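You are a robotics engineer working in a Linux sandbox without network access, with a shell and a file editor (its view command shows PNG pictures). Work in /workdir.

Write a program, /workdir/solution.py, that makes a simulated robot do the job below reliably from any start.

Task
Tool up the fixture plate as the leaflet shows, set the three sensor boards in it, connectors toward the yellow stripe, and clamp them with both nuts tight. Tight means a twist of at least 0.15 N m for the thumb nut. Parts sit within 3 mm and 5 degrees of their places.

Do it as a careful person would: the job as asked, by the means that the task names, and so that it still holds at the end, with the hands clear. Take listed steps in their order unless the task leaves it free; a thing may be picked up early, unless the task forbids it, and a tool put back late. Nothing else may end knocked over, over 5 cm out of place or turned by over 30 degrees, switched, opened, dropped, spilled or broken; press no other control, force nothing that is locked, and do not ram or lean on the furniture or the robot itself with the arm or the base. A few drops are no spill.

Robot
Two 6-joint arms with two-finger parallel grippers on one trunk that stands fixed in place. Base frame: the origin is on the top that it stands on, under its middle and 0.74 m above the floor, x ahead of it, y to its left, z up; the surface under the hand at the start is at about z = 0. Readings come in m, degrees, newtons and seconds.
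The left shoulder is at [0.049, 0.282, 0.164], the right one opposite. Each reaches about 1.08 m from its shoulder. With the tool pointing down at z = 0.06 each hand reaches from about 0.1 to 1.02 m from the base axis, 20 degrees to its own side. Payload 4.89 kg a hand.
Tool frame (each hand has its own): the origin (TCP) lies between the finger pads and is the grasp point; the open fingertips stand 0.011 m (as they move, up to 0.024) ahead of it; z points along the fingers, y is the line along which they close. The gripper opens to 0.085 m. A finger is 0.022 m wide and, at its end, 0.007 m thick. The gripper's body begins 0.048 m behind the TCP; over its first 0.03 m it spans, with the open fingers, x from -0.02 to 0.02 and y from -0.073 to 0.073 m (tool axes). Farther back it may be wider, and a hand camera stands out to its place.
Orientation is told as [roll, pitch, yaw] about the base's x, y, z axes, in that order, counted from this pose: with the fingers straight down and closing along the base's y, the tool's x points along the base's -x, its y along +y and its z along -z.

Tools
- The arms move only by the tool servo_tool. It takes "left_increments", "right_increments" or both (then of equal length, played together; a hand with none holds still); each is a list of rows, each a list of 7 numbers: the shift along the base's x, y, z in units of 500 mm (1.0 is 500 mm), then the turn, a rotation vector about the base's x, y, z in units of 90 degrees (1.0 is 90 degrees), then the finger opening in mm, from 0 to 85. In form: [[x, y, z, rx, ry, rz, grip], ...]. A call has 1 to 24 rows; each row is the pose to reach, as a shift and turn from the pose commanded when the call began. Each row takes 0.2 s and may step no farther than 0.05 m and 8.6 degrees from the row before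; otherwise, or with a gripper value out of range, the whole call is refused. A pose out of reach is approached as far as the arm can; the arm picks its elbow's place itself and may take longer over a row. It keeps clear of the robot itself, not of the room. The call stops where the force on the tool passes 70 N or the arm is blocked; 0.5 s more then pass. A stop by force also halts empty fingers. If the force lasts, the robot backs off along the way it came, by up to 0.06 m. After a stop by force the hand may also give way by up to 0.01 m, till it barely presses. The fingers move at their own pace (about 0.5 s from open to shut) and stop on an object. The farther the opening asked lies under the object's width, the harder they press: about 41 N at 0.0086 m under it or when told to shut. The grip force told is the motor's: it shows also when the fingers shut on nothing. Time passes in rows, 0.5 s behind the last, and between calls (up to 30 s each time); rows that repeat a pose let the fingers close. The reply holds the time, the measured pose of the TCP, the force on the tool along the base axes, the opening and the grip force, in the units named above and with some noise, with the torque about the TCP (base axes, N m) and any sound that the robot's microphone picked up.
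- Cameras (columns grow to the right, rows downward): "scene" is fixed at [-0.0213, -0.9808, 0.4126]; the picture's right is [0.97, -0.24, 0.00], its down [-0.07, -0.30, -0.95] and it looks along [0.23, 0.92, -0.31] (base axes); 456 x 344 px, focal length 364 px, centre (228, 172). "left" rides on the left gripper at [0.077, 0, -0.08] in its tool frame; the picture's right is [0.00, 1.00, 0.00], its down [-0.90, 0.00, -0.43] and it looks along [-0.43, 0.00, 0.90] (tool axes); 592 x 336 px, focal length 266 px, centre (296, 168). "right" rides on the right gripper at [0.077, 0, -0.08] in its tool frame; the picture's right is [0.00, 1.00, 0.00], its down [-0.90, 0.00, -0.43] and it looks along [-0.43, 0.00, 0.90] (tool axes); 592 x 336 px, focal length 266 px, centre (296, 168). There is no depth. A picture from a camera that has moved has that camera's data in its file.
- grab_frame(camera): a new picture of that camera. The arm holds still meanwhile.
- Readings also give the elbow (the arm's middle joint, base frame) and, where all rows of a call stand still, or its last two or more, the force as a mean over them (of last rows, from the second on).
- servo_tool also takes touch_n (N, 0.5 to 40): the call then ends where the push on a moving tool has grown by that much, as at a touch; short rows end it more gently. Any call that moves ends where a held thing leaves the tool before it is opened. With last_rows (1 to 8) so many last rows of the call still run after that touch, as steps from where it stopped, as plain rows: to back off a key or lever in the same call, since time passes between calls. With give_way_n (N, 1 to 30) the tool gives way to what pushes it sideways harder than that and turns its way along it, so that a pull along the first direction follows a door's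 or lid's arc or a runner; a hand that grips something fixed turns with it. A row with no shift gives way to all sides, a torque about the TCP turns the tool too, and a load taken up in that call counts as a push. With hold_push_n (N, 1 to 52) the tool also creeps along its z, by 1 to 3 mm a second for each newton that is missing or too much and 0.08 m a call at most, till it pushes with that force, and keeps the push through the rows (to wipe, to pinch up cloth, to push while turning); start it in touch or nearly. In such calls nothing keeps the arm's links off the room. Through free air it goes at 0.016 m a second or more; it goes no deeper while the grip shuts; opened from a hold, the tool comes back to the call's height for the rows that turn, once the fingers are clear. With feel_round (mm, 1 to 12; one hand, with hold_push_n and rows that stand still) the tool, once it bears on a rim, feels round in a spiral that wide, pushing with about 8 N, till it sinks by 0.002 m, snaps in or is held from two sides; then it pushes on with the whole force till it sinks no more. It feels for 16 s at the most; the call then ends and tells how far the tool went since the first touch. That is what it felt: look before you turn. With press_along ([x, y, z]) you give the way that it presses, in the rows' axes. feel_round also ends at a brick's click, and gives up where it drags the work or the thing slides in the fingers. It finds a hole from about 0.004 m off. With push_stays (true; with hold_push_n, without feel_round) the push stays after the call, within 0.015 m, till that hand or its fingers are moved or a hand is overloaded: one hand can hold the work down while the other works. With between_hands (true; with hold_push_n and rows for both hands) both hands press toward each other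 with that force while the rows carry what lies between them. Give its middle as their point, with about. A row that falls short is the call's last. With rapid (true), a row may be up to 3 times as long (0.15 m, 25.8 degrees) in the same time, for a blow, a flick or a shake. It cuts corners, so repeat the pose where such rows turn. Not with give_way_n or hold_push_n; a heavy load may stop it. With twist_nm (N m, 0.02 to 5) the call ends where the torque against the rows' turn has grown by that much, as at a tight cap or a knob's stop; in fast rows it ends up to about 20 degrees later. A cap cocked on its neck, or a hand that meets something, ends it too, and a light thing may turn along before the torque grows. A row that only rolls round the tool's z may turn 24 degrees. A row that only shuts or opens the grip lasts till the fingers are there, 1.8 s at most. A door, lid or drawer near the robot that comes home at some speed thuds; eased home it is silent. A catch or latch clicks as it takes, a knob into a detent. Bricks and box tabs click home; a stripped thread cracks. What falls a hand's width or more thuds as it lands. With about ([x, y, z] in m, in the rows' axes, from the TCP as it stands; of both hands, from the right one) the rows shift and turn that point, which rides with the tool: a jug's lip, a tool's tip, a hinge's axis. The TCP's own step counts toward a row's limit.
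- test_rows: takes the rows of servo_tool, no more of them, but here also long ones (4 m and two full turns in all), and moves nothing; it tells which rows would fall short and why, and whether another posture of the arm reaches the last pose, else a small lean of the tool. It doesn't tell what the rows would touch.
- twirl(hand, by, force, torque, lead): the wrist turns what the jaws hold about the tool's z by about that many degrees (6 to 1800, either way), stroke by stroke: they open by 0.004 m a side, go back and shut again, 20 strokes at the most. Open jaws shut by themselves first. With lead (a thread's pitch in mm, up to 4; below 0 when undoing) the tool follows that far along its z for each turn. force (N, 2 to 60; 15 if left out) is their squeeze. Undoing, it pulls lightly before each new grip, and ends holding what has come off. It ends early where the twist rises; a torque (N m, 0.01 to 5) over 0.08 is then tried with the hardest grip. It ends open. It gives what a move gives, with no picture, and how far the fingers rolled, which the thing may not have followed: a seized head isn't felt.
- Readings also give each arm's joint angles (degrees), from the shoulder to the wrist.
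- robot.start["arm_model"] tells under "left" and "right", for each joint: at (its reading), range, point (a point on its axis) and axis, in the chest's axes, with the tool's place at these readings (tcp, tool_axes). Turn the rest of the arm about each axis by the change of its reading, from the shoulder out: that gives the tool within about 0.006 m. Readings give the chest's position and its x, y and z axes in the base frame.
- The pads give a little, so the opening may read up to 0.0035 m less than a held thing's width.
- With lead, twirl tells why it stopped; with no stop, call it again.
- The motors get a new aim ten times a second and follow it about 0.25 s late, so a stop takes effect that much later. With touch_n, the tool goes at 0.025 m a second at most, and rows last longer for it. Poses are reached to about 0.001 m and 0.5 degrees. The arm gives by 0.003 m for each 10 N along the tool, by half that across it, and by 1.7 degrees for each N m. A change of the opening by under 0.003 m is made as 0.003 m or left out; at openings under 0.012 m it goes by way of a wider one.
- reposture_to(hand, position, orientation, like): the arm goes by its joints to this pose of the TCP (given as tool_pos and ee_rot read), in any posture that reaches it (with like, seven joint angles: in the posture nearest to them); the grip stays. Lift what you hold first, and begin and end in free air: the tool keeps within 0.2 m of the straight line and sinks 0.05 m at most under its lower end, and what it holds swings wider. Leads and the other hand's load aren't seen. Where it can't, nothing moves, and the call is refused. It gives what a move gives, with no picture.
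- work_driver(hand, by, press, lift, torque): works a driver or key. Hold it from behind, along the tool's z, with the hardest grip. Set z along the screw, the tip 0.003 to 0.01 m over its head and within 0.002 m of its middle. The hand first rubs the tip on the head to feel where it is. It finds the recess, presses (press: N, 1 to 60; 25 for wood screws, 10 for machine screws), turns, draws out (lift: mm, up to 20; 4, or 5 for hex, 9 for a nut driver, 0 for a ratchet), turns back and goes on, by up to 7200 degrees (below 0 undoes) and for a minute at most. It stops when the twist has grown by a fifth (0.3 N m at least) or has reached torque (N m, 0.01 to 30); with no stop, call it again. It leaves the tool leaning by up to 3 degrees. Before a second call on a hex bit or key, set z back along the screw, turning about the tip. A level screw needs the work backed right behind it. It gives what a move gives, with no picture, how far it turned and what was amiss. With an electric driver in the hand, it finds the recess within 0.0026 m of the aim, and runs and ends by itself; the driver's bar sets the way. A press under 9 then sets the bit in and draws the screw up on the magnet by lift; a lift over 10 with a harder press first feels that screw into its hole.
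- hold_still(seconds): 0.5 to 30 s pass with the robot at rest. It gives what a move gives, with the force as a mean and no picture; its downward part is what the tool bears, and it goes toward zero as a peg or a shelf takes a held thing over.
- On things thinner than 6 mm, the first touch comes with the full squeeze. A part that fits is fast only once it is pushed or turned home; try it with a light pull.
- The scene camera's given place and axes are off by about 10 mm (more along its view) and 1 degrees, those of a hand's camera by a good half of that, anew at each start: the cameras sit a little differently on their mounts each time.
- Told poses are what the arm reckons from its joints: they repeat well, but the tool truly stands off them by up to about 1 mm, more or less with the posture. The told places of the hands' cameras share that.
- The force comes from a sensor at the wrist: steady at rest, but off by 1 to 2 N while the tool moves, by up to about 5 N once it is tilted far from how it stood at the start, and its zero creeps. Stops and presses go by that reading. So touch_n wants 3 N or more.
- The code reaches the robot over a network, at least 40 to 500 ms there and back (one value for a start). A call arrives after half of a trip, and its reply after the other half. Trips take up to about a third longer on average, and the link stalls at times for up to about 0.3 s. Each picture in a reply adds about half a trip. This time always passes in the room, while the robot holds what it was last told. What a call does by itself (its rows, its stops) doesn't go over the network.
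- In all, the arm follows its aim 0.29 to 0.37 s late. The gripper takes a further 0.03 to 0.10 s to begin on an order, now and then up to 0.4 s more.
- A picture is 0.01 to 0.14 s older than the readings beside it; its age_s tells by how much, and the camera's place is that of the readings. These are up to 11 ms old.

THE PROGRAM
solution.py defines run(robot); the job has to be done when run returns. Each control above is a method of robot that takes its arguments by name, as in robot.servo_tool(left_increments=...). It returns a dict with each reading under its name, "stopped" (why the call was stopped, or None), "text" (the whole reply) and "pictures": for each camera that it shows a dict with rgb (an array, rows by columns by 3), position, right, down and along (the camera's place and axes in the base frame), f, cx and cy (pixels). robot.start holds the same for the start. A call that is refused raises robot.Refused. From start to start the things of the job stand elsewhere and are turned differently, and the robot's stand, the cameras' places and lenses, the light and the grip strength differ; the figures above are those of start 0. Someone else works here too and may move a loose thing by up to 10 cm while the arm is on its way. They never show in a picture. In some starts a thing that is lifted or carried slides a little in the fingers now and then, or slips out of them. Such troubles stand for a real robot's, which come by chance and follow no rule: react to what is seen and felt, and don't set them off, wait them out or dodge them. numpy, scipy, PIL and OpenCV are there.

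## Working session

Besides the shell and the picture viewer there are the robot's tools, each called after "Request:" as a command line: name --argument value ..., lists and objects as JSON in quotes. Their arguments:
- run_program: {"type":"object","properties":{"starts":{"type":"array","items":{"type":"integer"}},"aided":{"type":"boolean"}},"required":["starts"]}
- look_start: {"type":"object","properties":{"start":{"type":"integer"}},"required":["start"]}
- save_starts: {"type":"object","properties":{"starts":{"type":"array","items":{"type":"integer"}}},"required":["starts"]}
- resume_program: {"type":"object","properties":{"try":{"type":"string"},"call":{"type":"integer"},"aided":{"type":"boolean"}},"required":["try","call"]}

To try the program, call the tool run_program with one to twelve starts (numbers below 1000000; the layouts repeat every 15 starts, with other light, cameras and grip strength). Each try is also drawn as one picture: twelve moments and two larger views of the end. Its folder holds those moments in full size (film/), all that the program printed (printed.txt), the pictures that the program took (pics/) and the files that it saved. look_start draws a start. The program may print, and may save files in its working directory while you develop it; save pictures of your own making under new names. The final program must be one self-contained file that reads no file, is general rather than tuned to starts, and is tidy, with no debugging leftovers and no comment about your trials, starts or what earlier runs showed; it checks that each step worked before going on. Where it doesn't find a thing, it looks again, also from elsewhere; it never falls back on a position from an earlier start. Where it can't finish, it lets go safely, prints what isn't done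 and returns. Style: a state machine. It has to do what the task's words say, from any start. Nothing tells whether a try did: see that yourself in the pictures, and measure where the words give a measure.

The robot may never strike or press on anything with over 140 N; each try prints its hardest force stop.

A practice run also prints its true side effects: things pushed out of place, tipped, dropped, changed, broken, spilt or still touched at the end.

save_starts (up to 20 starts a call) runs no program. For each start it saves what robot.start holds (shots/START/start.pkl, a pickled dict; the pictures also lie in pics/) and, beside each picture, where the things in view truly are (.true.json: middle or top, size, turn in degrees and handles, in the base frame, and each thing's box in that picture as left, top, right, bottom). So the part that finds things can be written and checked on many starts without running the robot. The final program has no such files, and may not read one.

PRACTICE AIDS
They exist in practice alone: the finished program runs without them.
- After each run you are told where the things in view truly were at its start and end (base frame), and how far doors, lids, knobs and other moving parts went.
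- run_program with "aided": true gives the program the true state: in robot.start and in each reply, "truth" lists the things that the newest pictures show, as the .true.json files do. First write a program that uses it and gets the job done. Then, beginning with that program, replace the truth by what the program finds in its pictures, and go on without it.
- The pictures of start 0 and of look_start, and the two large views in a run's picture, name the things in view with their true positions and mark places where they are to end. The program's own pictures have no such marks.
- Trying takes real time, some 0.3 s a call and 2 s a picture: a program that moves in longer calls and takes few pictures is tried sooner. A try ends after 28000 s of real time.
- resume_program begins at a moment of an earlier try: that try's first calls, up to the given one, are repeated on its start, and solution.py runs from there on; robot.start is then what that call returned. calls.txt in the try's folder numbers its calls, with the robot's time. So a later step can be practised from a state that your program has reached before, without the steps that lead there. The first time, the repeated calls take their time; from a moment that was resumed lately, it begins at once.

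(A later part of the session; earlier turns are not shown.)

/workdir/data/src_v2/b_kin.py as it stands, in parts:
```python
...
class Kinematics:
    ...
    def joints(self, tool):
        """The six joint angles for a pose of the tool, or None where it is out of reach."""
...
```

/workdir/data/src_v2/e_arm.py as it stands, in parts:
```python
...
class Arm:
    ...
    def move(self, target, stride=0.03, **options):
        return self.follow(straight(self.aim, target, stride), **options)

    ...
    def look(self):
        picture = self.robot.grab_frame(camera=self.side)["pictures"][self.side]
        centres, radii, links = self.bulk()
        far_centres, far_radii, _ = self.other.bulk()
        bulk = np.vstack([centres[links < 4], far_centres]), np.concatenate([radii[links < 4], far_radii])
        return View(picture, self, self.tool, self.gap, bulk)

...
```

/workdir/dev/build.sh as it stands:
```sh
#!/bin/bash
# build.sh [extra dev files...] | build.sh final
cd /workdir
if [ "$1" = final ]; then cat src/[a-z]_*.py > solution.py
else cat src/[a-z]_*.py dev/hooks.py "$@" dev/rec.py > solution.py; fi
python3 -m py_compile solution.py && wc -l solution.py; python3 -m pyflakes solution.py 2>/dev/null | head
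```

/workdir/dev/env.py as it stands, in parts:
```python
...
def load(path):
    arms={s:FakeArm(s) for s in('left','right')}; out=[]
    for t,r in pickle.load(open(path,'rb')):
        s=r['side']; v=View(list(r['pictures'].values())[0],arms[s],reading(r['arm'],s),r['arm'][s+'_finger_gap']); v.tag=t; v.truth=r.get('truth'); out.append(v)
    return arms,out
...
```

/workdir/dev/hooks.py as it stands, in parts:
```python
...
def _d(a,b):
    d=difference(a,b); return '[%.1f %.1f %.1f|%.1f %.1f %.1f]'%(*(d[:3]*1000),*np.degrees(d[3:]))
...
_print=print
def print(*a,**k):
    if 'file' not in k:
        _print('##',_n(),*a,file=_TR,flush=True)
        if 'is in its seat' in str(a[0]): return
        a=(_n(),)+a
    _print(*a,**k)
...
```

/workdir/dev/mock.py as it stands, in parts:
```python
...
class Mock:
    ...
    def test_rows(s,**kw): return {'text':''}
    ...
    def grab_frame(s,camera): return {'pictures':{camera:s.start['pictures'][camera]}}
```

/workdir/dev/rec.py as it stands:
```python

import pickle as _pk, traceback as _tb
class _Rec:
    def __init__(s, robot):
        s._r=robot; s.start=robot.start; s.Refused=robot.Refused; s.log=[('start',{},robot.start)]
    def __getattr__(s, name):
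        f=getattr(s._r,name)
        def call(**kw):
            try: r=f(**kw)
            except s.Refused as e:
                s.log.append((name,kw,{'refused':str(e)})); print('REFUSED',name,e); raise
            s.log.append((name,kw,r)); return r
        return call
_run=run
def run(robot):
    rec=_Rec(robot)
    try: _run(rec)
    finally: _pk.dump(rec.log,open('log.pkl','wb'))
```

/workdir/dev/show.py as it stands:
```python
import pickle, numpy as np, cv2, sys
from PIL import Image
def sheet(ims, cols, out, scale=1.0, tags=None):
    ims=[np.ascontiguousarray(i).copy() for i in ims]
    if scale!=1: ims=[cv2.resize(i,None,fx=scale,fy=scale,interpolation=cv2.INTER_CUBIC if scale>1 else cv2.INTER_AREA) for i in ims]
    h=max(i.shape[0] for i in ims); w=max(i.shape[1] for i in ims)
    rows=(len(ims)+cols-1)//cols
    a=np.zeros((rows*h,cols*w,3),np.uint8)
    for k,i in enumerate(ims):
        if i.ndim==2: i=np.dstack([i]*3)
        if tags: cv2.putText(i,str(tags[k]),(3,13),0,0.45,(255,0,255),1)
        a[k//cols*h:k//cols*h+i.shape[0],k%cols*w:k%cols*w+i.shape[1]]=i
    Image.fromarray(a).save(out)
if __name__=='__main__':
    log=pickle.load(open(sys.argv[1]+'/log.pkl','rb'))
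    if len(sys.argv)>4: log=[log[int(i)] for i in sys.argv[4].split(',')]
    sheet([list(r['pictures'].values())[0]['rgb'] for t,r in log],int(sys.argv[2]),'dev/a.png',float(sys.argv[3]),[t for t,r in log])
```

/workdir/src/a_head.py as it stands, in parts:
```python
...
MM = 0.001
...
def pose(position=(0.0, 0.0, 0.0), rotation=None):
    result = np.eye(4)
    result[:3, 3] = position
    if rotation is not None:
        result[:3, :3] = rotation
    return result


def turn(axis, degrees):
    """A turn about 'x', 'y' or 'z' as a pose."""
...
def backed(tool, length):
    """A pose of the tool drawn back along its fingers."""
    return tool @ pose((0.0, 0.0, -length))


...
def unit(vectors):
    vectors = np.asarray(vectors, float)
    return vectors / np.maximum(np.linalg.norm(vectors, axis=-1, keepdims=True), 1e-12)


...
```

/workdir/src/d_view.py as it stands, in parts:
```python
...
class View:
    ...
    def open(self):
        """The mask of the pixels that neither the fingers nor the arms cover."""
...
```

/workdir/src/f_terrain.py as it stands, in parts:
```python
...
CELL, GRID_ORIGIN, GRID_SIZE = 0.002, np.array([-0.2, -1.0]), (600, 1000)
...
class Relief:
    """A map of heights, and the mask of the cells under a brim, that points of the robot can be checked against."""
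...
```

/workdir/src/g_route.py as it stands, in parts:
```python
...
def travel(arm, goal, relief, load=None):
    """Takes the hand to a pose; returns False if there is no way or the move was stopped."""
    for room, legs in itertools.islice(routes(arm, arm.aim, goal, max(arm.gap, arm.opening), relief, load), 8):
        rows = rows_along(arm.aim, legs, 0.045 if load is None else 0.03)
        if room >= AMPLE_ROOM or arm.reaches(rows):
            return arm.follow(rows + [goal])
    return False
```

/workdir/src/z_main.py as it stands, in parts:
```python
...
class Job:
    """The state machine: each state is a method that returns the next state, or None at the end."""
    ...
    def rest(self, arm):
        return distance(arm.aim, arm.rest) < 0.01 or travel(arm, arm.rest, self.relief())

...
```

```bash
cd /workdir; cat src/d_view.py src/h_find.py; awk 'length>130' src/*.py | wc -l; awk 'length>120' src/*.py | wc -l;  awk 'length>140' src/*.py | wc -l; python3 -c "import black" ; python3 -c "import pyflakes"
```

```text
# --------------------------------------------------------------------------------------
# Pictures, and fitting shapes to them
# --------------------------------------------------------------------------------------

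class View:
    """A hand camera's picture with the pose and the opening that the hand had."""

    TABLE_TONE = np.float32([0.75, 1.0, 1.23])
    FAINT = 4.0

    def __init__(self, picture, arm, tool, gap, robot_bulk=None):
        self.rgb = np.asarray(picture["rgb"])
        self.smooth = cv2.GaussianBlur(self.rgb.astype(np.float32), (0, 0), 0.6)
        self.focal, self.centre = picture["f"], np.array([picture["cx"], picture["cy"]]) - 0.5
        self.arm, self.tool, self.gap, self.robot_bulk = arm, tool, gap, robot_bulk
        self.fingers = finger_shape(round(gap / MM))
        some = self.smooth[::4, ::4].reshape(-1, 3)
        bluish = some[(some[:, 2] > 1.12 * some[:, 0]) & (some[:, 2] > 50)]
        if len(bluish) > 0.15 * len(some):
            arm.table_colour = np.median(bluish, axis=0)
        self.balance = self.TABLE_TONE / arm.table_colour

    def forget(self):
        """Drops what was worked out from the camera's place on the hand."""
        for name in ("colours", "open"):
            self.__dict__.pop(name, None)

    def colours(self):
        """Masks of the colours of the table and of the parts, judged against the table's tone."""
        red, green, blue = np.moveaxis(self.smooth * self.balance + 0.02, 2, 0)
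        table = ((blue > 1.30 * red) & (green > 0.42) & (blue > 1.06 * green)
                 & (np.abs(green ** 2 / (red * blue) - 1.08) < 0.2))
        masks = {"table": table,
                 "red": (red > 1.55 * green) & (red > 1.5 * blue) & (red > 0.2),
                 "yellow": (red > 1.7 * blue) & (green > 1.45 * blue) & (red > 0.95 * green) & (red < 1.5 * green) & (red > 0.45),
                 "green": (green > 1.15 * red) & (green > 1.12 * blue) & (green > 0.2)}
        plain = ~(table | masks["red"] | masks["yellow"] | masks["green"])
        masks["pale"], masks["dark"] = plain & (green > 0.85), plain & (green <= 0.85)
        return {name: mask & self.open for name, mask in masks.items()}

    def fill(self, kind):
        """The mask of the pixels that a part of that kind could cover, with its holes and marks."""
        grey = self.colours["pale"] | self.colours["dark"]
        light = grey & (self.smooth[..., 1] * self.balance[1] > 0.6)
        mask = {"pin": light, "nut": light, "bar": grey, "block": self.colours["red"], "board": self.colours["green"],
                "sleeve": self.colours["yellow"]}[kind]
        return cv2.morphologyEx(mask.astype(np.uint8), cv2.MORPH_CLOSE, disc(6)) & self.open

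    def open(self):
        """The mask of the pixels that neither the fingers nor the arms cover."""
        mask = np.ones(self.rgb.shape[:2], np.uint8)
        for low, high in self.fingers.boxes[:-1]:
            corners = self.project(apply(self.tool, Shape.corners(low, high)))[0]
            cv2.fillConvexPoly(mask, cv2.convexHull(corners.round().astype(np.int32)), 0)
        if self.robot_bulk is not None:
            centres, radii = self.robot_bulk
            for pixel, depth, radius in zip(*self.project(centres), radii):
                if depth > 1.5 * radius and np.abs(pixel).max() < 1000:
                    cv2.circle(mask, pixel.round().astype(int).tolist(), round(1.15 * radius * self.focal / depth), 0, -1)
        return mask.astype(bool)

    def covered(self, plate):
        """The mask of the pixels that show the plate."""
        mask, (low, high) = np.zeros(self.rgb.shape[:2], np.uint8), PLATE.boxes[0]
        points = apply(plate, Shape.corners(low - 0.002, high + 0.001, 12))
        pixels, depth = self.project(points)
        if (depth > 0.02).any():
            cv2.fillConvexPoly(mask, cv2.convexHull(pixels[depth > 0.02].round().astype(np.int32)), 1)
        return mask.astype(bool)

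    @property
    def camera(self):
        return self.tool @ self.arm.mount

    @functools.lru_cache(maxsize=6)
    def slopes(self):
        return [cv2.Sobel(self.smooth, cv2.CV_32F, 1 - k, k, ksize=3) / 8 for k in (0, 1)]

    def grain(self, blur):
        """The direction of the edge at each pixel as the cosine and sine of twice its angle, 0 where there is none."""
        x, y = self.slopes()
        cosine, sine, power = (cv2.GaussianBlur(product.mean(axis=2), (0, 0), blur) for product in (x * x - y * y, 2 * x * y, x * x + y * y))
        return np.dstack([cosine, sine]) / (power + self.FAINT ** 2)[..., None]

    def crests(self):
        return cv2.morphologyEx(self.smooth @ np.float32(BRIGHTER), cv2.MORPH_TOPHAT, np.ones((5, 5))) / 2

    def project(self, points):
        """Pixels and depths of points."""
        local = apply(inverse(self.camera), points)
        depth = np.maximum(local[..., 2], 1e-4)
        return local[..., :2] / depth[..., None] * self.focal + self.centre, depth

    def on_level(self, pixels, height):
        """Where the sight lines through pixels meet a level plane."""
        camera, pixels = self.camera, np.asarray(pixels, float)
        rays = np.concatenate([(pixels - self.centre) / self.focal, np.ones(pixels.shape[:-1] + (1,))], axis=-1)
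        rays = rays @ camera[:3, :3].T
        return camera[:3, 3] + rays * ((height - camera[2, 3]) / np.minimum(rays[..., 2], -1e-3))[..., None]

    def within(self, pixels, border=3.0):
        size = np.array(self.rgb.shape[1::-1])
        return ((pixels >= border) & (pixels <= size - 1 - border)).all(axis=-1)

    def shows(self, points, others=()):
        """Which points lie in the picture, behind neither a finger nor one of the other things."""
        seen = self.within(self.project(points)[0])
        for shape, frame in ((self.fingers, self.tool), *others):
            back = inverse(frame)
            seen &= ~shape.hides(apply(back, self.camera[:3, 3]), apply(back, points))
        return seen

    def sample(self, pixels, image=None):
        pixels = np.asarray(pixels, np.float32)
        return cv2.remap(self.smooth if image is None else image, pixels[..., 0], pixels[..., 1],
                         cv2.INTER_LINEAR if image is not None else cv2.INTER_CUBIC, borderMode=cv2.BORDER_REPLICATE)


def edge_response(slopes, cues):
    """How well colour slopes across an edge agree with its cue."""
    cued, light = (slopes * cues).sum(axis=-1), np.abs(slopes @ BRIGHTER)
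    by_hue = cued + np.clip(3 * cued, 0.0, light)
    unknown = light + 0.5 * np.abs(slopes @ OFF_GREY)
    return np.select([~cues.any(axis=-1), np.abs(cues.sum(axis=-1)) < 0.1], [unknown, by_hue], cued)


def edges_in_view(view, shape, frame, others=()):
    """A shape's edge points that a picture shows, their pixels and their outward normals."""
    eye = view.camera[:3, 3]
    edges, outward = shape.edges_from(apply(inverse(frame), eye))
    points, outward = apply(frame, edges[:, :3]), outward @ frame[:3, :3].T
    pixels, depth = view.project(points)
    margin, lift = outward * (depth * 2.5 / view.focal)[:, None], unit(eye - points) * MM
    seen = view.shows(points + margin + lift, others) & view.shows(points - margin + lift, others)
    return edges[seen], pixels[seen], unit(view.project(points[seen] + 1e-4 * outward[seen])[0] - pixels[seen])


def slide(views, shape, frame, reach, others=(), most=100):
    """Slides a shape over its level by up to reach to where its edges fit the pictures best.

    Returns a score from 0 to 1 and the pose.
    """
    step = max(min(view.project(frame[:3, 3])[1] / view.focal for view in views), reach / 30)
    shifts = np.arange(-math.ceil(reach / step), math.ceil(reach / step) + 1, dtype=np.float32) * step
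    scores, total = np.zeros((len(shifts), len(shifts))), 3.0
    for view in views:
        edges, pixels, normals = edges_in_view(view, shape, frame, others)
        if len(edges) < 4:
            continue
        some = np.unique(np.linspace(0, len(edges) - 1, most).round().astype(int))
        edges, pixels, normals = edges[some], pixels[some, None, None], normals[some].astype(np.float32)
        by_x, by_y = [(view.project(apply(frame, edges[:, :3]) + MM * axis)[0][:, None, None] - pixels) / MM for axis in np.eye(3)[:2]]
        places = (pixels + by_x * shifts[:, None, None] + by_y * shifts[:, None]).reshape(len(edges), -1, 2)
        slopes = sum(view.sample(places, view.slopes()[k]) * normals[:, k, None, None] for k in (0, 1))
        response = edge_response(slopes, edges[:, None, 9:12].astype(np.float32))
        ridge = edges[:, 12] == Shape.RIDGE
        if ridge.any():
            response[ridge] = view.sample(places[ridge], view.crests)
        scores += (edges[:, 13] @ np.tanh(np.maximum(response, 0.0) / 15.0)).reshape(scores.shape)
        total += edges[:, 13].sum()
    row, column = np.unravel_index(scores.argmax(), scores.shape)
    return float(scores.max() / total), pose((shifts[row], shifts[column], 0.0)) @ frame


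class Matches:
    """A shape's edge points, each with the strongest fitting edge in a picture near it."""

    STEP = 0.25

    def __init__(self, view, shape, frame, width, others=()):
        self.view = view
        self.edges, pixels, self.normals = edges_in_view(view, shape, frame, others)
        self.found, self.strength = pixels, np.zeros(len(pixels))
        if len(pixels):
            self._search(pixels, width)

    def _search(self, pixels, width):
        pad = 8
        offsets = np.arange(-round(width / self.STEP) - pad, round(width / self.STEP) + pad + 1) * self.STEP
        profile = self.view.sample(pixels[:, None] + self.normals[:, None] * offsets[None, :, None])
        slopes = (profile[:, pad + 2:2 - pad] - profile[:, pad - 2:-pad - 2]) / (4 * self.STEP)
        crests = (2 * profile[:, pad:-pad] - profile[:, 2 * pad - 1:-1] - profile[:, 1:1 - 2 * pad]) @ BRIGHTER / 4
        response = np.where(self.edges[:, 12:13] == Shape.RIDGE, crests,
                            edge_response(slopes, self.edges[:, None, 9:12]))
        offsets, middle = offsets[pad:-pad], response[:, 1:-1]
        peaks = np.where((middle >= response[:, :-2]) & (middle > response[:, 2:]), middle, 0.0)
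        best = (peaks * (1 - 0.5 * (offsets[1:-1] / width) ** 2)).argmax(axis=1)
        rows = np.arange(len(best))
        a, b, c = response[rows, best], response[rows, best + 1], response[rows, best + 2]
        offset = offsets[best + 1] + self.STEP * np.clip(0.5 * (a - c) / np.minimum(a - 2 * b + c, -1e-6), -1, 1)
        self.found, self.strength = pixels + self.normals * offset[:, None], np.maximum(peaks[rows, best], 0.0)

    def errors(self, frame):
        """Pixel errors of the edge points, and their derivatives by a nudge of the pose."""
        points, camera = apply(frame, self.edges[:, :3]), self.view.camera
        pixels, depth = self.view.project(points)
        plane = (pixels - self.view.centre) / self.view.focal
        slope = np.column_stack([self.normals, -(self.normals * plane).sum(axis=1)])
        slope = slope @ camera[:3, :3].T * (self.view.focal / depth)[:, None]
        errors = ((pixels - self.found) * self.normals).sum(axis=1)
        return errors, np.hstack([slope, np.cross(points - frame[:3, 3], slope)])

    def trust(self, errors, scale):
        return np.clip((self.strength - 2.0) / 5.0, 0.0, 1.0) / (1 + (errors / scale) ** 2) ** 2


class Fit:
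    """A shape's pose refined on pictures.

    The deviation tells how far the pose may lie from the expected one, in the base's axes or
    in those of a pivot. frame is the pose, information what the pictures tell about it, support
    the share of the edge points in sight that found their edge and count the number that did.
    """

    PIXEL_NOISE = 0.6

    def __init__(self, shape, start, views, deviation, widths=(6, 4, 2.5, 2), others=(), expected=None, pivot=None):
        expected = start if expected is None else expected
        pivot = pose(expected[:3, 3]) if pivot is None else pivot
        at_pivot = np.kron(np.eye(2), pivot[:3, :3].T)
        at_pivot[:3, 3:] = pivot[:3, :3].T @ np.cross(np.eye(3), pivot[:3, 3] - expected[:3, 3]).T
        prior, frame = at_pivot.T @ np.diag(1 / np.asarray(deviation) ** 2) @ at_pivot, start
        for width in widths:
            self.matches = [Matches(view, shape, frame, width, others) for view in views]
            weights = np.concatenate([m.edges[:, 13] for m in self.matches])
            for scale in (width, width / 2, width / 2.5):
                results = [m.errors(frame) for m in self.matches]
                errors, slopes = np.concatenate([r[0] for r in results]), np.vstack([r[1] for r in results])
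                trust = np.concatenate([m.trust(r[0], scale) for m, r in zip(self.matches, results)])
                weighted = slopes.T * trust * weights / self.PIXEL_NOISE ** 2
                self.information = weighted @ slopes
                pull = weighted @ errors + prior @ difference(frame, expected)
                frame = nudged(frame, -np.linalg.solve(self.information + prior, pull))
        self.frame = frame
        self.hits = np.concatenate([m.trust(m.errors(frame)[0], 1.5) for m in self.matches])
        self.edges = np.vstack([m.edges for m in self.matches])
        self.count = float(self.hits.sum())
        self.support = float(self.hits @ weights / max(weights.sum(), 1.0))
        self.deviation = np.sqrt(np.diag(np.linalg.inv(self.information + prior)))


def calibrate(arm, views, plate):
    """Finds how the camera sits on the hand from views of the plate; returns the plate's pose.

    Returns None if too few of the views show the plate.
    """
    nominal = arm.mount
    reading_noise = np.diag(spread(0.25 * MM, 0.07) ** 2)
    prior = np.concatenate([spread(6 * MM, 0.6), spread((0.1, 0.1, 0.4 * MM), 0.06, 30.0)])
    state = np.zeros(12)
    for reach, depths, fewest in ((0.030, (-0.015, -0.005, 0.005, 0.015), 2), (0.010, (0.0,), 3), (0.004, (0.0,), 4)):
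        sightings = []
        for view in views:
            starts = [pose(depth * view.camera[:3, 2]) @ nudged(plate, state[6:]) for depth in depths]
            start = max((slide([view], PLATE, start, reach) for start in starts), key=lambda found: found[0])[1]
            fit = Fit(PLATE, start, [view], spread(10 * MM, 0.5, 3.0), (8, 6, 4, 3, 2))
            if fit.support > 0.65 and fit.count > 60:
                noise = np.linalg.inv(fit.information + np.eye(6)) + reading_noise
                sightings.append((view, inverse(view.camera) @ fit.frame, np.linalg.cholesky(np.linalg.inv(noise)).T))
        if len(sightings) < fewest:
            arm.mount = nominal
            return None

        def errors(x):
            mount, place = nudged(nominal, x[:6]), nudged(plate, x[6:])
            return np.concatenate([w @ difference(v.tool @ mount @ seen, place) for v, seen, w in sightings] + [x / prior])

        weights = np.ones(6 * len(sightings) + 12)
        for _ in range(6):
            now = errors(state)
            slopes = np.column_stack([(errors(state + 1e-6 * e) - now) / 1e-6 for e in np.eye(12)])
            state = state - np.linalg.lstsq(slopes * weights[:, None], now * weights, rcond=None)[0]
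            misfits = np.linalg.norm(errors(state)[:-12].reshape(-1, 6), axis=1)
            weights[:-12] = np.repeat(1 / np.maximum(1.0, misfits / 5), 6)
        arm.mount = nudged(nominal, state[:6])
    return nudged(plate, state[6:])



# --------------------------------------------------------------------------------------
# Finding the plate and the parts
# --------------------------------------------------------------------------------------

GREY = ("pale", "dark")
COLOURS = {"pin": GREY, "block": ("red",), "board": ("green",), "sleeve": ("yellow",), "bar": ("dark",), "nut": GREY}
OUTLINES = {"pin": (0.014,), "block": (0.026, 0.060), "board": (0.080, 0.050), "sleeve": (0.018,),
            "bar": (0.022, 0.302), "nut": (0.025,)}
LEVELS = {"pin": 0.020, "block": 0.012, "board": 0.010, "sleeve": 0.012, "bar": 0.009, "nut": 0.016}
ROUND = ("pin", "sleeve", "nut")


def find_plate(views):
    """The plate's rough pose from its yellow stripe and its edges, or None."""
    best = None
    for view in views:
        mask = cv2.morphologyEx(view.colours["yellow"].astype(np.uint8), cv2.MORPH_CLOSE, disc(2))
        for contour in cv2.findContours(mask, cv2.RETR_EXTERNAL, cv2.CHAIN_APPROX_NONE)[0]:
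            middle, sides, angle = cv2.minAreaRect(view.on_level(contour[:, 0], PLATE_TOP)[:, :2].astype(np.float32) / MM)
            if not (195 < max(sides) < 240 and 10 < min(sides) < 30):
                continue
            for flip in (0, 180):
                yaw = angle + flip + (90 if sides[0] > sides[1] else 0)
                start = flat(middle[0] * MM, middle[1] * MM, PLATE_TOP, yaw) @ flat(-0.0785, 0)
                fit = Fit(PLATE, slide([view], PLATE, start, 0.010)[1], [view], spread(10 * MM, 0.5, 3.0), (8, 6, 4, 3, 2))
                if fit.support > 0.6 and (best is None or fit.count > best.count):
                    best = fit
    return None if best is None else levelled(best.frame, PLATE_TOP)


def levelled(frame, height):
    return flat(frame[0, 3], frame[1, 3], height, yaw_of(frame))


def colour_share(views, colours, level, plate):
    """For each cell of the grid: the share of the pictures that show one of the colours there."""
    hits, seen = np.zeros(GRID_SIZE, np.float32), np.full(GRID_SIZE, 0.2, np.float32)
    for view in views:
        usable = view.open & ~view.covered(plate) if level < PLATE_TOP else view.open
        mask = np.any([view.colours[name] for name in colours], axis=0) & usable
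        hits += on_grid(view, mask.astype(np.float32), level)
        seen += on_grid(view, usable.astype(np.float32), level)
    return hits / seen


@functools.lru_cache(maxsize=None)
def stencils(outline):
    """Pairs of a yaw and a filter that answers to a patch of that outline with a bare border."""
    reach = math.ceil((math.hypot(*outline) / 2 + 0.012) / CELL)
    x, y = np.mgrid[-reach:reach + 1, -reach:reach + 1] * CELL
    result = []
    for yaw in [0.0] if len(outline) == 1 else np.arange(0.0, 180.0, 3.0 if max(outline) > 0.1 else 15.0):
        c, s = math.cos(math.radians(yaw)), math.sin(math.radians(yaw))
        outside = (np.hypot(x, y) - outline[0] / 2 if len(outline) == 1 else
                   np.maximum(np.abs(c * x + s * y) - outline[0] / 2, np.abs(c * y - s * x) - outline[1] / 2))
        inner, border = outside < 0.0, (outside > 0.003) & (outside < 0.011)
        result.append((yaw, np.float32(inner / inner.sum() - border / border.sum())))
    return result


def patches(share, outline, area, most):
    """The best places for an outline on a map of shares, as (response, x, y, yaw)."""
    best, yaws, found = np.zeros_like(share), np.zeros_like(share), []
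    for yaw, stencil in stencils(outline):
        response = cv2.filter2D(share, -1, stencil, borderType=cv2.BORDER_CONSTANT) * area
        best, yaws = np.maximum(best, response), np.where(response > best, np.float32(yaw), yaws)
    while len(found) < most and best.max() > 0.2:
        row, column = np.unravel_index(best.argmax(), best.shape)
        found.append((float(best[row, column]), *(GRID_ORIGIN + CELL * np.array([row, column])), float(yaws[row, column])))
        cv2.circle(best, (int(column), int(row)), round(max(0.012, 0.45 * max(outline)) / CELL), 0.0, -1)
    return found


def best_views(views, kind, frame, others, most):
    """The nearest pictures in which a part of that kind shows at that pose."""
    points, ranked = apply(frame, SHAPES[kind].skin(0.02)), []
    for view in views:
        seen = view.shows(points, others)
        if seen.mean() > 0.4:
            columns, rows = view.project(points[seen])[0].round().astype(int).T
            if view.open[rows, columns].mean() > 0.8:
                ranked.append((view.project(frame[:3, 3])[1] / seen.mean(), view))
    return [view for _, view in sorted(ranked, key=lambda pair: pair[0])[:most]]


def freedom(kind, shift):
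    """How far a loose part may lie from a guess of its pose. Only boards lie on other things."""
    if kind == "board":
        return spread((shift, shift, 0.008), 8.0, 8.0)
    return spread((shift, shift, 0.1 * MM), 0.05, 0.05 if kind in ROUND else 6.0)


def identify(views, kind, x, y, yaw, others):
    """The best fit of an upright part to a patch of its colour, or None."""
    shape = SHAPES[kind]
    views = best_views(views, kind, flat(x, y, 0.0, yaw), others, 5)
    if not views:
        return None
    turns = {"block": (-5, 3, 175, 183), "board": (-5, 3, 175, 183), "bar": (-1, 1)}.get(kind, (0,))
    leans = ((0.0, 0), (0.009, 0), (0.018, 0), (0.018, 15), (0.018, -15)) if kind == "board" else ((0.0, 0),)
    starts = [flat(x, y, height, yaw + more) @ turn("y", lean) for more in turns for height, lean in leans]
    ranked = sorted((slide(views[:4], shape, start, 0.009, others, 60) for start in starts), key=lambda found: -found[0])
    return settle(kind, [start for _, start in ranked[:4]], views, freedom(kind, 0.004), others)


def settle(kind, starts, views, deviation, others):
    """The best of the fits from several starts; a board's printed lines call for more starts."""
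    def best_from(frames):
        return max((Fit(SHAPES[kind], frame, views, deviation, (4, 3, 2, 1.5), others) for frame in frames),
                   key=lambda fit: fit.support)

    best = best_from(starts)
    if kind == "board" and best.support > 0.35:
        best = best_from([best.frame @ flat(x * 0.004, y * 0.004, 0.0, 3 * yaw)
                          for x, y, yaw in np.vstack([np.zeros(3), np.eye(3), -np.eye(3)])])
    return best


def find_parts(views, kinds, plate, known, area):
    """Upright parts in an area of the table beside the known things, as (kind, pose), the best first."""
    found = []
    for kind, count in kinds.items():
        share = colour_share(views, COLOURS[kind], LEVELS[kind], plate)
        for response, x, y, yaw in patches(np.minimum(1.0, share * (1.7 if kind == "board" else 1.0)), OUTLINES[kind], area, count + 2):
            fit = identify(views, kind, x, y, yaw, [(PLATE, plate)])
            if fit is not None:
                found.append((response * fit.support, kind, fit))
    kept, taken = [], list(known)
    for score, kind, fit in sorted(found, key=lambda entry: -entry[0] - 0.1 * (entry[1] not in ROUND)):
        middle = apply(fit.frame, [(0.0, 0.0, 0.012 if kind in ROUND else 0.001)])
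        if score > 0.2 and not any(shape.contains(apply(inverse(frame), middle), 0.004)[0] for shape, frame in taken):
            kept.append((kind, fit.frame))
            taken.append((SHAPES[kind], fit.frame))
    return kept
26
68
3Traceback (most recent call last):
  File "<string>", line 1, in <module>
    import black
ModuleNotFoundError: No module named 'black'
Traceback (most recent call last):
  File "<string>", line 1, in <module>
    import pyflakes
ModuleNotFoundError: No module named 'pyflakes'
```

```bash
cd /workdir; grep -l "slipped" runs/*/printed.txt | while read f; do echo "$f: $(grep -h 'slipped' $f | tr '\n' ' ')"; done; ls runs | tail -20; cat dev/exp_drop.py | head -60; cat dev/env.py | head -90; cat dev/tr.py
```

```text
runs/022_start0/printed.txt: 396 A board slipped out of the fingers. 
runs/023_start11/printed.txt: 145 A block slipped out of the fingers. 
runs/024_start27/printed.txt: 201 A nut slipped out of the fingers. 
runs/025_start33/printed.txt: 276 A block slipped out of the fingers. 
runs/025_start34/printed.txt: 146 A block slipped out of the fingers. 
runs/026_start38/printed.txt: 278 A board slipped out of the fingers. 
runs/026_start39/printed.txt: 171 A block slipped out of the fingers. 380 A sleeve slipped out of the fingers. 
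026_start37
026_start38
026_start39
027_start34
028_start34
029_start34
030_start34
031_start34
032_start11
032_start12
032_start14
032_start2
032_start4
032_start6
033_start40
033_start41
033_start42
033_start43
033_start44
033_start45

import os as _os, re as _re
_START=int((_re.findall(r'start(\d+)',_os.getcwd()) or ['-1'])[-1]); trace('cwd',_os.getcwd())
_KIND={'support pin':'pin','stop block':'block','sensor board':'board','spacer sleeve':'sleeve','hold-down bar':'bar','thumb nut':'nut'}
_STAGE={16:0,18:5,19:9,20:12,24:15,27:-1}.get(_START,0); _rng=np.random.default_rng(abs(_START)); _SAMPLES=[]
_choose=Job.choose
def _take(self,part):
    self.pick=next(Planner(self.world,part,self.refused).picks((self.arm,self.arm.other),seating_grips(part.kind)),None)
    if self.pick is None: return False
    for _ in range(2):
        if self.approach().__name__=='grasp': break
    else: return False
    if self.grasp().__name__!='carry': return False
    arm=self.arm
    if self.pick.way_out.any(): arm.move(pose(self.pick.way_out+MM*UP)@arm.aim,0.004)
    arm.move(pose(0.015*part.up)@arm.aim,0.008); return True
def _drops(self):
    w=self.world; on_plate=0; todo=list(w.loose()); _rng.shuffle(todo); nxt=w.open_seats()[0].kind
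    todo.sort(key=lambda p:(p.kind=='bar' and nxt!='bar',p.kind!=nxt)); extra=[]
    for part in todo[:11]:
        if not _take(self,part): continue
        arm=self.arm; load=apply(self.held,part.shape.skin(0.008)); rel=self.relief(part); ok=False
        for _ in range(60):
            if on_plate<5 or part.kind=='bar': p=apply(w.plate,[_rng.uniform(-0.06,0.06),_rng.uniform(-0.13,0.13) if part.kind!='bar' else 0.02,0])
            else: p=np.array([_rng.uniform(0.2,0.55),_rng.uniform(-0.3,0.4),0])
            if part.kind!='bar' and any(np.hypot(*(p[:2]-e[:2]))<0.07 for e in extra): continue
            if on_plate>=5 and part.kind!='bar' and w.relief(part).heights[cells_of(p+np.array([[a,b,0] for a in(-.04,0,.04) for b in(-.04,0,.04)]))].max()>0: continue
            goal=hand_pose((p[0],p[1],_rng.uniform(0.125,0.14)),_rng.uniform(-120,120))
            if room_for(arm,[goal],rel)>0.04 and travel(arm,goal,rel,load): ok=True; break
        if not ok: trace('no place'); self.recover()(); continue
        before=[(t['name'],t['centre']) for t in (self.robot.grab_frame(camera=arm.side).get('truth') or [])]
        arm.grip(arm.gap+0.008); self.held=None; arm.move(raised(arm.aim,0.05)); w.parts.remove(part); n0=_n()
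        self.look_around(np.append(p[:2],0.03),0.30,4,pitch=15.0); n1=_n()
        known=[q.middle for q in w.parts]+extra
        cands=[t for n,kw,r in self.robot.log[n0:] for t in r.get('truth') or [] if _KIND.get(t['name'])==part.kind and all(np.linalg.norm(np.subtract(t['centre'],k))>0.008 for k in known)]
        if not cands: trace('not seen',part.kind); continue
        t=min(cands[::-1],key=lambda t:round(np.linalg.norm(np.subtract(t['centre'][:2],p[:2])),2)); c=np.array(t['centre'],float)
        self.look_around(c+_rng.normal(0,0.004,3),0.30 if part.kind=='bar' else 0.20,5,_rng.uniform(0,90),28.0)
        _SAMPLES.append(dict(kind=part.kind,at=p,calls=(n0,n1,_n()),truth=t,plate=w.plate,parts=[(q.kind,q.frame,q.seat is not None) for q in w.parts],extra=list(extra),scenery=w.scenery.astype(np.float16)))
        _print(part.kind,np.round(p[:2],3),t['centre'],t['tilt']); _pickle.dump(_SAMPLES,open('samples.pkl','wb'))
        extra.append(c); on_plate+=c[2]>0.04
        w.scenery=np.maximum(w.scenery,footprint([(SHAPES['nut'],pose(c))],0.03 if part.kind in('block','board') else 0.005)*np.float32(c[2]+0.015))
    return self.finish
def _nuts(self):
    w=self.world; part=w.loose('nut')[0]
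    plans=[p for q in w.loose('nut') if (p:=Planner(w,q,[]).to_seat(self.arms))]
    _,self.pick,self.goal=min(plans,key=lambda p:p[0]); self.arm=self.pick.arm; part=self.pick.part
    self.approach(); self.grasp(); self.carry(); arm=self.arm
    def say(tag): trace(tag,_d(arm.tool,target),arm.force,arm.torque,(arm.stopped or '')[28:90])
    view=arm.look(); self.held=measure_held(part,self.held,view)
    target=plate_offset(w,view,w.things(part)+[(part.shape,view.tool@self.held)])@self.goal.frame@inverse(self.held)
    for off,ang,feel,roll in [(0,0,0,60),(0,0,0,120),(0,0,1,120),(1.5,0,0,120),(1.5,90,0,120),(2.5,180,0,120),(2.5,270,0,120),(2.5,180,1,120),(2.5,270,1,120),(3.5,45,0,120),(3.5,45,1,120),(3.5,225,1,120),(1.5,180,0,120),(1.5,270,0,120)]:
        trace('--- off',off,ang,'feel',feel,'roll',roll)
        t=pose(off*MM*turn('z',ang)[:3,0])@target
        arm.move(raised(t,0.014),0.005); arm.move(raised(t,0.0),0.0025,touch_n=8.0); say('touch')
        if feel: arm.follow([arm.aim]*2,hold_push_n=9.0,feel_round=4.0); say('feel')
        a=arm.aim; arm.follow([a@turn('z',r) for r in range(20,roll+1,20)],hold_push_n=8.0); say('roll')
        a=arm.aim; arm.follow([raised(a,z*MM) for z in (1,2,3,4,5)],touch_n=5.0); say('pull')
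        if arm.stopped:
            a=arm.aim; arm.follow([a@turn('z',-r) for r in range(20,roll+61,20)]); say('unroll')
import pickle, sys, glob, json, time
sys.path.insert(0,'/workdir/dev')
from show import sheet
for _f in sorted(glob.glob('/workdir/src/[a-y]_*.py')): exec(compile(open(_f).read(),_f,'exec'))
np.set_printoptions(precision=4,suppress=True,linewidth=200)
NOMINAL=pose((0.077,0,-0.08),Rotation.from_euler('xyz',[-25.5,0,90],degrees=True).as_matrix())
class FakeArm:
    def __init__(s,side): s.side=side; s.mount=NOMINAL.copy(); s.table_colour=np.float32([100,140,170])
def reading(a,s): return pose(a[s+'_tool_pos'],Rotation.from_euler('xyz',a[s+'_ee_rot'],degrees=True).as_matrix())@DOWN
def load(path):
    arms={s:FakeArm(s) for s in('left','right')}; out=[]
    for t,r in pickle.load(open(path,'rb')):
        s=r['side']; v=View(list(r['pictures'].values())[0],arms[s],reading(r['arm'],s),r['arm'][s+'_finger_gap']); v.tag=t; v.truth=r.get('truth'); out.append(v)
    return arms,out
def draw(view,shape,frame,scale=5,size=None,others=(),width=2.5):
    m=Matches(view,shape,frame,width,others); px=view.project(apply(frame,m.edges[:,:3]))[0]
    allp=view.project(apply(frame,shape.skin(1)))[0]
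    c=(allp.min(0)+allp.max(0))/2; h=(allp.max(0)-allp.min(0))/2+8 if size is None else np.array(size)/2
    o=c-h; W=(2*h*scale).astype(int)
    im=cv2.warpAffine(view.rgb,np.array([[scale,0,-o[0]*scale],[0,scale,-o[1]*scale]],float),tuple(W),flags=cv2.INTER_CUBIC)
    for p,f,s in zip(px,m.found,m.strength):
        cv2.circle(im,tuple(((p-o)*scale).round().astype(int)),1,(0,255,0),-1)
        if s>3: cv2.circle(im,tuple(((f-o)*scale).round().astype(int)),1,(255,0,255),-1)
    return im
def fmt(T): return '(%.1f %.1f %.1f | yaw %.2f tilt %.2f)'%(*(T[:3,3]*1000),yaw_of(T),tilt_of(T))
def loadlog(run,mounts=None):
    path=sorted(glob.glob(f'/workdir/runs/{run}*/log.pkl'))[0] if not str(run).endswith('.pkl') else run
    log=pickle.load(open(path,'rb')); arms={s:FakeArm(s) for s in('left','right')}; V=[]; last=log[0][2]
    if mounts:
        for s in arms: arms[s].mount=mounts[s]
    for i,(n,kw,r) in enumerate(log):
        if 'left_tool_pos' in r: last=r
        if n=='grab_frame' and kw['camera'] in arms:
            s=kw['camera']; v=View(r['pictures'][s],arms[s],reading(last,s),last[s+'_finger_gap']); v.call=i; v.truth=r.get('truth'); v.reply=last; V.append(v)
    return log,arms,V
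M0=pickle.load(open('/workdir/data/mount0.pkl','rb'))
KIND={'support pin':'pin','stop block':'block','sensor board':'board','spacer sleeve':'sleeve','hold-down bar':'bar','thumb nut':'nut'}
class Replay:
    class Refused(Exception): pass
    def __init__(s,start): s.start=start
def replay(path,mounts=None,upto=None):
    log=pickle.load(open(path,'rb')); rb=Replay(log[0][2]); arms={s:Arm(rb,s) for s in('left','right')}
    arms['left'].other,arms['right'].other=arms['right'],arms['left']; V=[]
    for s in arms:
        if mounts: arms[s].mount=mounts[s]
    last=log[0][2]
    for i,(n,kw,r) in enumerate(log[:upto]):
        if 'left_tool_pos' in r:
            last=r
            for a in arms.values(): a.note(r)
        if n=='grab_frame' and kw['camera'] in arms:
            rb.grab_frame=lambda camera,r=r: r
            v=arms[kw['camera']].look(); v.call=i; v.truth=r.get('truth'); v.reply=last; V.append(v)
    return log,arms,V
def layout(L):
    d=sorted(p for p in glob.glob(f'/workdir/runs/0[12][019]_start{L}/cal.pkl'))[-1][:-7]
    mounts,PP=pickle.load(open(d+'cal.pkl','rb')); log,arms,V=replay(d+'log.pkl',mounts)
    truth=[]
    for t in [t for v in V for t in v.truth or []]+json.load(open('/workdir/data/truth.json'))[str(L)]:
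        if not any(u['name']==t['name'] and np.linalg.norm(np.subtract(u['centre'],t['centre']))<0.004 for u in truth): truth.append(t)
    P=flat(*((PP['left']+PP['right'])/2)[:2,3],PLATE_TOP,(yaw_of(PP['left'])+yaw_of(PP['right']))/2)
    return arms,V,P,truth
def hmap(H):
    im=cv2.applyColorMap((np.sqrt(H/0.29)*255).astype(np.uint8),cv2.COLORMAP_TURBO)[...,::-1]; return np.ascontiguousarray(im)
def terr(kind,T,u):
    c=apply(T,[0,0,u['size'][2]/2 if kind!='board' else 0.0063]); d=(c-np.array(u['centre']))*1000
    return d, 0 if kind in ROUND else wrap(yaw_of(T)-u['yaw']-90,180 if kind=='bar' else 360), tilt_of(T)-u['tilt']
def tryrun(name):
    d=sorted(glob.glob('/workdir/runs/'+name+'*'))[0]; mounts,PP=pickle.load(open(d+'/cal.pkl','rb'))
    log,arms,V=replay(d+'/log.pkl',mounts); return log,arms,{v.call+1:v for v in V},PP
def tframe(u):
    kind=KIND[u['name']]; return flat(*u['centre'],u['yaw']+90)@pose((0,0,-(u['size'][2]/2 if kind!='board' else 0.0063)))
def tnear(v,kind,p):
    c=[u for u in v.truth or [] if KIND.get(u['name'])==kind]
    return min(c,key=lambda u:np.linalg.norm(np.subtract(u['centre'],p))) if c else None
def crop(v,shape,frame,scale=5,half=32,others=()):
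    im=draw(v,shape,frame,scale,(2*half,2*half),others); return im
def unpack(p,PP=None):
    a=FakeArm(p['side']); a.mount=p['mount']; a.plate=PP and PP[p['side']]
    v=View(dict(rgb=p['rgb'],f=p['f'],cx=p['c'][0],cy=p['c'][1]),a,p['tool'],p['gap'],p['bulk']); v.balance=p['balance']; v.call=p['call']; return v
def cut(v,p,half=0.04,size=150,im=None):
    px,d=v.project(np.array(p,float)); s=size/2/(half*v.focal/d)
    return cv2.warpAffine(v.rgb if im is None else im,np.array([[s,0,size/2-px[0]*s],[0,s,size/2-px[1]*s]]),(size,size),flags=cv2.INTER_CUBIC)
def light_world(L):
    """arms and world of a layout without its pictures"""
    import os
    path=f'/workdir/data/light{L}.pkl'
    if not os.path.exists(path):
        WW=pickle.load(open('/workdir/data/worlds.pkl','rb')); arms,V,P,truth=layout(L); w=World(P,FEET_ARMS); w.parts=[Part(k,f) for k,f in WW[L][1]]; w.learn(V)
        pickle.dump((arms['left'].robot.start,{s:a.mount for s,a in arms.items()},P,WW[L][1],w.scenery,w.table()),open(path,'wb'))
"""tr.py run first last: the trace between two calls, short"""
import sys,glob,re
d=sorted(glob.glob('/workdir/runs/'+sys.argv[1]+'*'))[0]; a,b=int(sys.argv[2]),int(sys.argv[3]) if len(sys.argv)>3 else 10**6
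for l in open(d+'/trace.txt'):
    n=int(l.replace('##','').split()[0]); l=l.rstrip()
    if a<=n<=b and not re.search(r'sits True|(choose|approach|release|verify|dropped|inspect|audit)\s*$',l): print(re.sub(r'stopped in row \d+ \(\w+ hand\):?','stop',l).replace('the force on the tool changed by as much as was asked','').split('; the commanded')[0][:300])
```

```bash
cd /workdir; cat dev/loc2.py dev/only.py; nproc; free -g | head -2; df -h /workdir | tail -1; du -sh runs data
```

```text
"""pose_near + aside on the drop samples"""
src=open('/workdir/dev/loc.py').read(); import sys; args=sys.argv[1:]; sys.argv=['x','close']
exec(src[:src.index('for i in [int')])
A,_=light_world(0)
for i in map(int,args):
    s=S[i]; w=world_for(s); kind=s['kind']; c=np.array(s['truth']['centre']); V=[unpack(p) for p in s['close']]; t=time.time()
    F=Locator(w,kind,V).pose_near(c+rng.normal(0,0.004,3)); t1=time.time()-t
    if F is None: print(i,kind,'NONE'); continue
    part=Part(kind,F); m=measure_loose(w,part,V); w.parts.append(part)
    for q in w.parts:
        if q is not part and q.on_plate:
            seat=w.seat_at(q.kind,q.frame)
            if seat: seat.part,q.seat=q,seat
    t=time.time(); P=Planner(w,part,[]); plan=P.to_seat(A) or P.aside(A)
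    d='NO PLAN'
    if plan:
        _,pick,goal=plan; d='%s w%d o%d lean%d c%d+%d -> %s %s'%(pick.arm.side,pick.grip.width*1000,pick.opening*1000,tilt_of(pick.frame@pick.grip.tool@DOWN),pick.cost,goal.cost,'SEAT' if goal.seat else '',Part(kind,goal.frame).upward)
    print(i,kind,'t%d'%s['truth']['tilt'],'%.0fs'%t1,'e',(part.middle-c)*1000,'tilt %.0f'%tilt_of(F),part.upward,'plate' if part.on_plate else '', 'meas' if m is not None else '', '%.0fs'%(time.time()-t),d,flush=True)

_ts=Job.take_stock
def take_stock(self):
    r=_ts(self); self.world.seats=[s for s in self.world.seats if s.kind in ('sleeve','bar','nut')]; return r
Job.take_stock=take_stock
2
               total        used        free      shared  buff/cache   available
Mem:               3           0           3           0           0           3
/dev/vda        252G  6.4G   75G   8% /
4.5G	runs
486M	data
```

```bash
cd /workdir; python3 - <<'E'
import pickle,numpy as np
S=pickle.load(open('data/drops.pkl','rb'))
for i,s in enumerate(S): t=s['truth']; print(i,s['kind'],np.round(t['centre'],3),'tilt',t['tilt'],'yaw',t['yaw'])
print(S[0]['truth'])
E
grep -h -A3 "slipped" runs/02[2-6]*/trace.txt | cut -c1-200 | head -50; grep -h examine runs/02[5-6]*/trace.txt | cut -c1-120 | head -40
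```

```text
0 pin [ 0.261 -0.09   0.049] tilt 90 yaw 130.0
1 nut [ 0.359 -0.192  0.052] tilt 3 yaw -37.0
2 nut [ 0.353 -0.097  0.052] tilt 180 yaw -47.0
3 sleeve [ 0.289 -0.249  0.052] tilt 0 yaw 50.0
4 block [0.179 0.067 0.011] tilt 180 yaw -111.0
5 block [ 0.337 -0.02   0.053] tilt 0 yaw 9.0
6 block [ 0.437 -0.089  0.011] tilt 0 yaw 55.0
7 board [ 0.282 -0.064  0.067] tilt 9 yaw -97.0
8 board [ 0.3   -0.19   0.056] tilt 12 yaw 4.0
9 board [ 0.301 -0.168  0.057] tilt 164 yaw -135.0
10 nut [ 0.307 -0.256  0.054] tilt 58 yaw -129.0
11 sleeve [ 0.359 -0.113  0.073] tilt 0 yaw 113.0
12 sleeve [0.392 0.069 0.01 ] tilt 0 yaw -73.0
13 sleeve [ 0.259 -0.134  0.073] tilt 0 yaw 161.0
14 nut [ 0.28  -0.181  0.055] tilt 90 yaw -20.0
15 nut [ 0.301 -0.095  0.055] tilt 90 yaw -15.0
16 bar [ 0.169 -0.136  0.008] tilt 180 yaw 84.0
17 nut [0.278 0.179 0.072] tilt 95 yaw -83.0
18 nut [ 0.278 -0.02   0.012] tilt 58 yaw 90.0
19 pin [ 0.221 -0.181  0.049] tilt 90 yaw 101.0
20 pin [ 0.309 -0.081  0.049] tilt 90 yaw 70.0
21 block [0.292 0.018 0.053] tilt 0 yaw -134.0
22 nut [ 0.297 -0.163  0.052] tilt 3 yaw 117.0
23 board [ 0.244 -0.039  0.048] tilt 0 yaw -157.0
24 block [ 0.439 -0.095  0.011] tilt 0 yaw 163.0
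{'name': 'support pin', 'centre': [0.261, -0.09, 0.049], 'size': [0.014, 0.014, 0.024], 'yaw': 130.0, 'tilt': 90, 'foot_top_z': [0.039, 0.059]}
## 396 A board slipped out of the fingers.
398 dropped  
398 choose  
413 search 2.2s bar(367.9 -235.3 -0.1|y93.0 t0.0) nut(346.5 -381.6 -0.0|y-0.0 t0.0) nut(407.9 -64.0 -0.0|y-0.0 t0.0) sleeve(449.3 -156.3 -0.0|y-0.0 t0.0) sleeve(431.2 -393.8 -0.0|y0.0 t0.0)
--
## 145 A block slipped out of the fingers.
147 dropped  
147 choose  
149     sits True sup 0.87 n 33 [0.8 0.5 -0.4|-0.0 0.1 0.0]
--
## 201 A nut slipped out of the fingers.
203 dropped  
205     measure_loose 1 views sup 0.94 n 31 [1.2 0.7 0.0|0.0 0.0 -0.0]
205 approach  
--
## 276 A block slipped out of the fingers.
278 dropped  
278 choose  
293     sightings 4 views 82/0.83 (357.6 275.6 -0.6|y-28.1 t2.0)
--
## 146 A block slipped out of the fingers.
148 dropped  
148 choose  
160     sightings 4 views 69/0.75 (430.1 -117.2 16.4|y-53.2 t93.9)
--
## 278 A board slipped out of the fingers.
280 dropped  
280 choose  
293     sightings 4 views 26/0.43 (499.1 84.0 9.6|y27.7 t172.8)
--
## 171 A block slipped out of the fingers.
173 dropped  
173 choose  
186     sightings 4 views 82/0.81 (440.5 526.2 1.3|y-111.1 t3.4)
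--
## 380 A sleeve slipped out of the fingers.
382 dropped  
382 choose  
397     sightings 4 views 21/0.88 (305.1 257.0 56.6|y1.2 t2.6) | 4/0.34 (384.7 154.7 55.8|y12.6 t98.3) | 2/0.25 (383.8 193.9 47.9|y76.1 t89.6) | 1/0.24 (387.6 213.0 49.6|y17.2 t93.0)
156 examine 3.2s pin(149.9 -100.0 -0.0|y-151.5 t0.0)
299 examine 5.9s board(459.6 170.2 -0.1|y75.1 t0.0)
339 examine 5.9s board(139.8 99.8 -0.3|y-89.7 t0.0)
387 examine 5.7s board(400.3 300.5 -0.2|y30.2 t0.0)
518 examine 4.1s nut(429.6 -230.4 -0.0|y-36.7 t0.0)
136 examine 3.2s pin(430.3 39.8 -0.0|y-31.4 t0.0)
174 examine 2.8s pin(160.2 -100.6 0.0|y-159.1 t0.0)
246 examine 5.9s block(446.2 -65.1 -0.3|y-119.5 t0.0)
441 examine 2.3s sleeve(160.0 -100.1 -0.4|y-119.1 t0.0)
540 examine 6.2s dead end
287 examine 6.0s board(291.1 179.7 -0.3|y30.4 t0.0)
269 examine 5.7s block(360.4 279.9 -0.2|y-30.0 t0.0)
315 examine 5.8s block(358.1 276.0 -0.1|y-28.1 t0.0)
505 examine 3.9s nut(380.0 -310.1 -0.1|y173.6 t0.0)
342 examine 2.6s sleeve(160.2 -100.4 -0.5|y165.8 t0.0)
256 examine 4.4s dead end
273 examine 4.5s dead end
347 examine 6.6s board(335.6 353.6 -0.4|y-144.9 t0.0)
380 examine 6.2s board(291.1 179.7 -0.4|y30.1 t0.0)
285 examine 6.1s board(459.3 119.8 -0.2|y-105.1 t0.0)
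357 examine 2.9s sleeve(160.4 -100.2 -0.4|y-175.2 t0.0)
440 examine 7.3s bar(401.9 154.3 0.1|y29.9 t0.0)
146 examine 3.1s pin(160.2 -99.9 -0.0|y-150.5 t0.0)
150 examine 3.2s pin(160.3 -101.3 -0.0|y-126.9 t0.0)
312 examine 4.6s dead end
386 examine 5.0s dead end
404 examine 5.3s dead end
419 examine 5.2s dead end
435 examine 7.2s board(305.3 -141.3 54.3|y0.1 t1.3)
202 examine 6.9s block(440.5 525.4 -0.1|y-111.2 t0.0)
344 examine 5.9s board(140.2 100.3 -0.2|y-75.0 t0.0)
419 examine 2.7s sleeve(304.6 258.1 57.7|y68.4 t0.3)
```

```bash
cd /workdir; cp -r src data/src_v3; cat > dev/x7.py <<'E'

def _probe(self):
    L,R=self.arms; rel=Relief(np.full(GRID_SIZE,0.12,np.float32))
    def tl(p,z,up):
        z=unit(z); x=unit(np.array(up,float)-z*(np.array(up,float)@z)); return pose(p,np.column_stack([x,np.cross(z,x),z]))
    c=np.array([0.45,0.0,0.36])
    a=tl(c,(0,-1,0),(0,0,1)); b=tl(c,(0,1,0),(0,0,1))
    self.rest(L); self.rest(R)
    _print('joints',L.kinematics.joints(a),R.kinematics.joints(b))
    L.opening=0.05; R.opening=0.042
    _print(travel(L,a,rel),L.angles,L.stopped); _print(travel(R,backed(b,0.15),rel),R.angles,R.stopped)
    for name,t in [('dz%d'%d,pose((0,0,d*MM))@b) for d in (0,20,40,60,80,120)]+[('roll',b@turn('z',90))]:
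        rows=[backed(t,s*MM) for s in range(150,-41,-10)]
        r=self.robot.test_rows(**R.rows(rows)); _print(name,{k:v for k,v in r.items() if k not in('text','pictures','truth')})
    R.move(pose((0,0,0.04))@backed(b,0.1),0.01); R.move(pose((0,0,0.04))@backed(b,0.03),0.01); _print(_d(R.tool,b),R.stopped,R.force); R.look(); L.look()
    self.robot.grab_frame(camera='scene')
    return None
Job.survey=_probe
E
dev/build.sh dev/x7.py
```

```text
2485 solution.py
```

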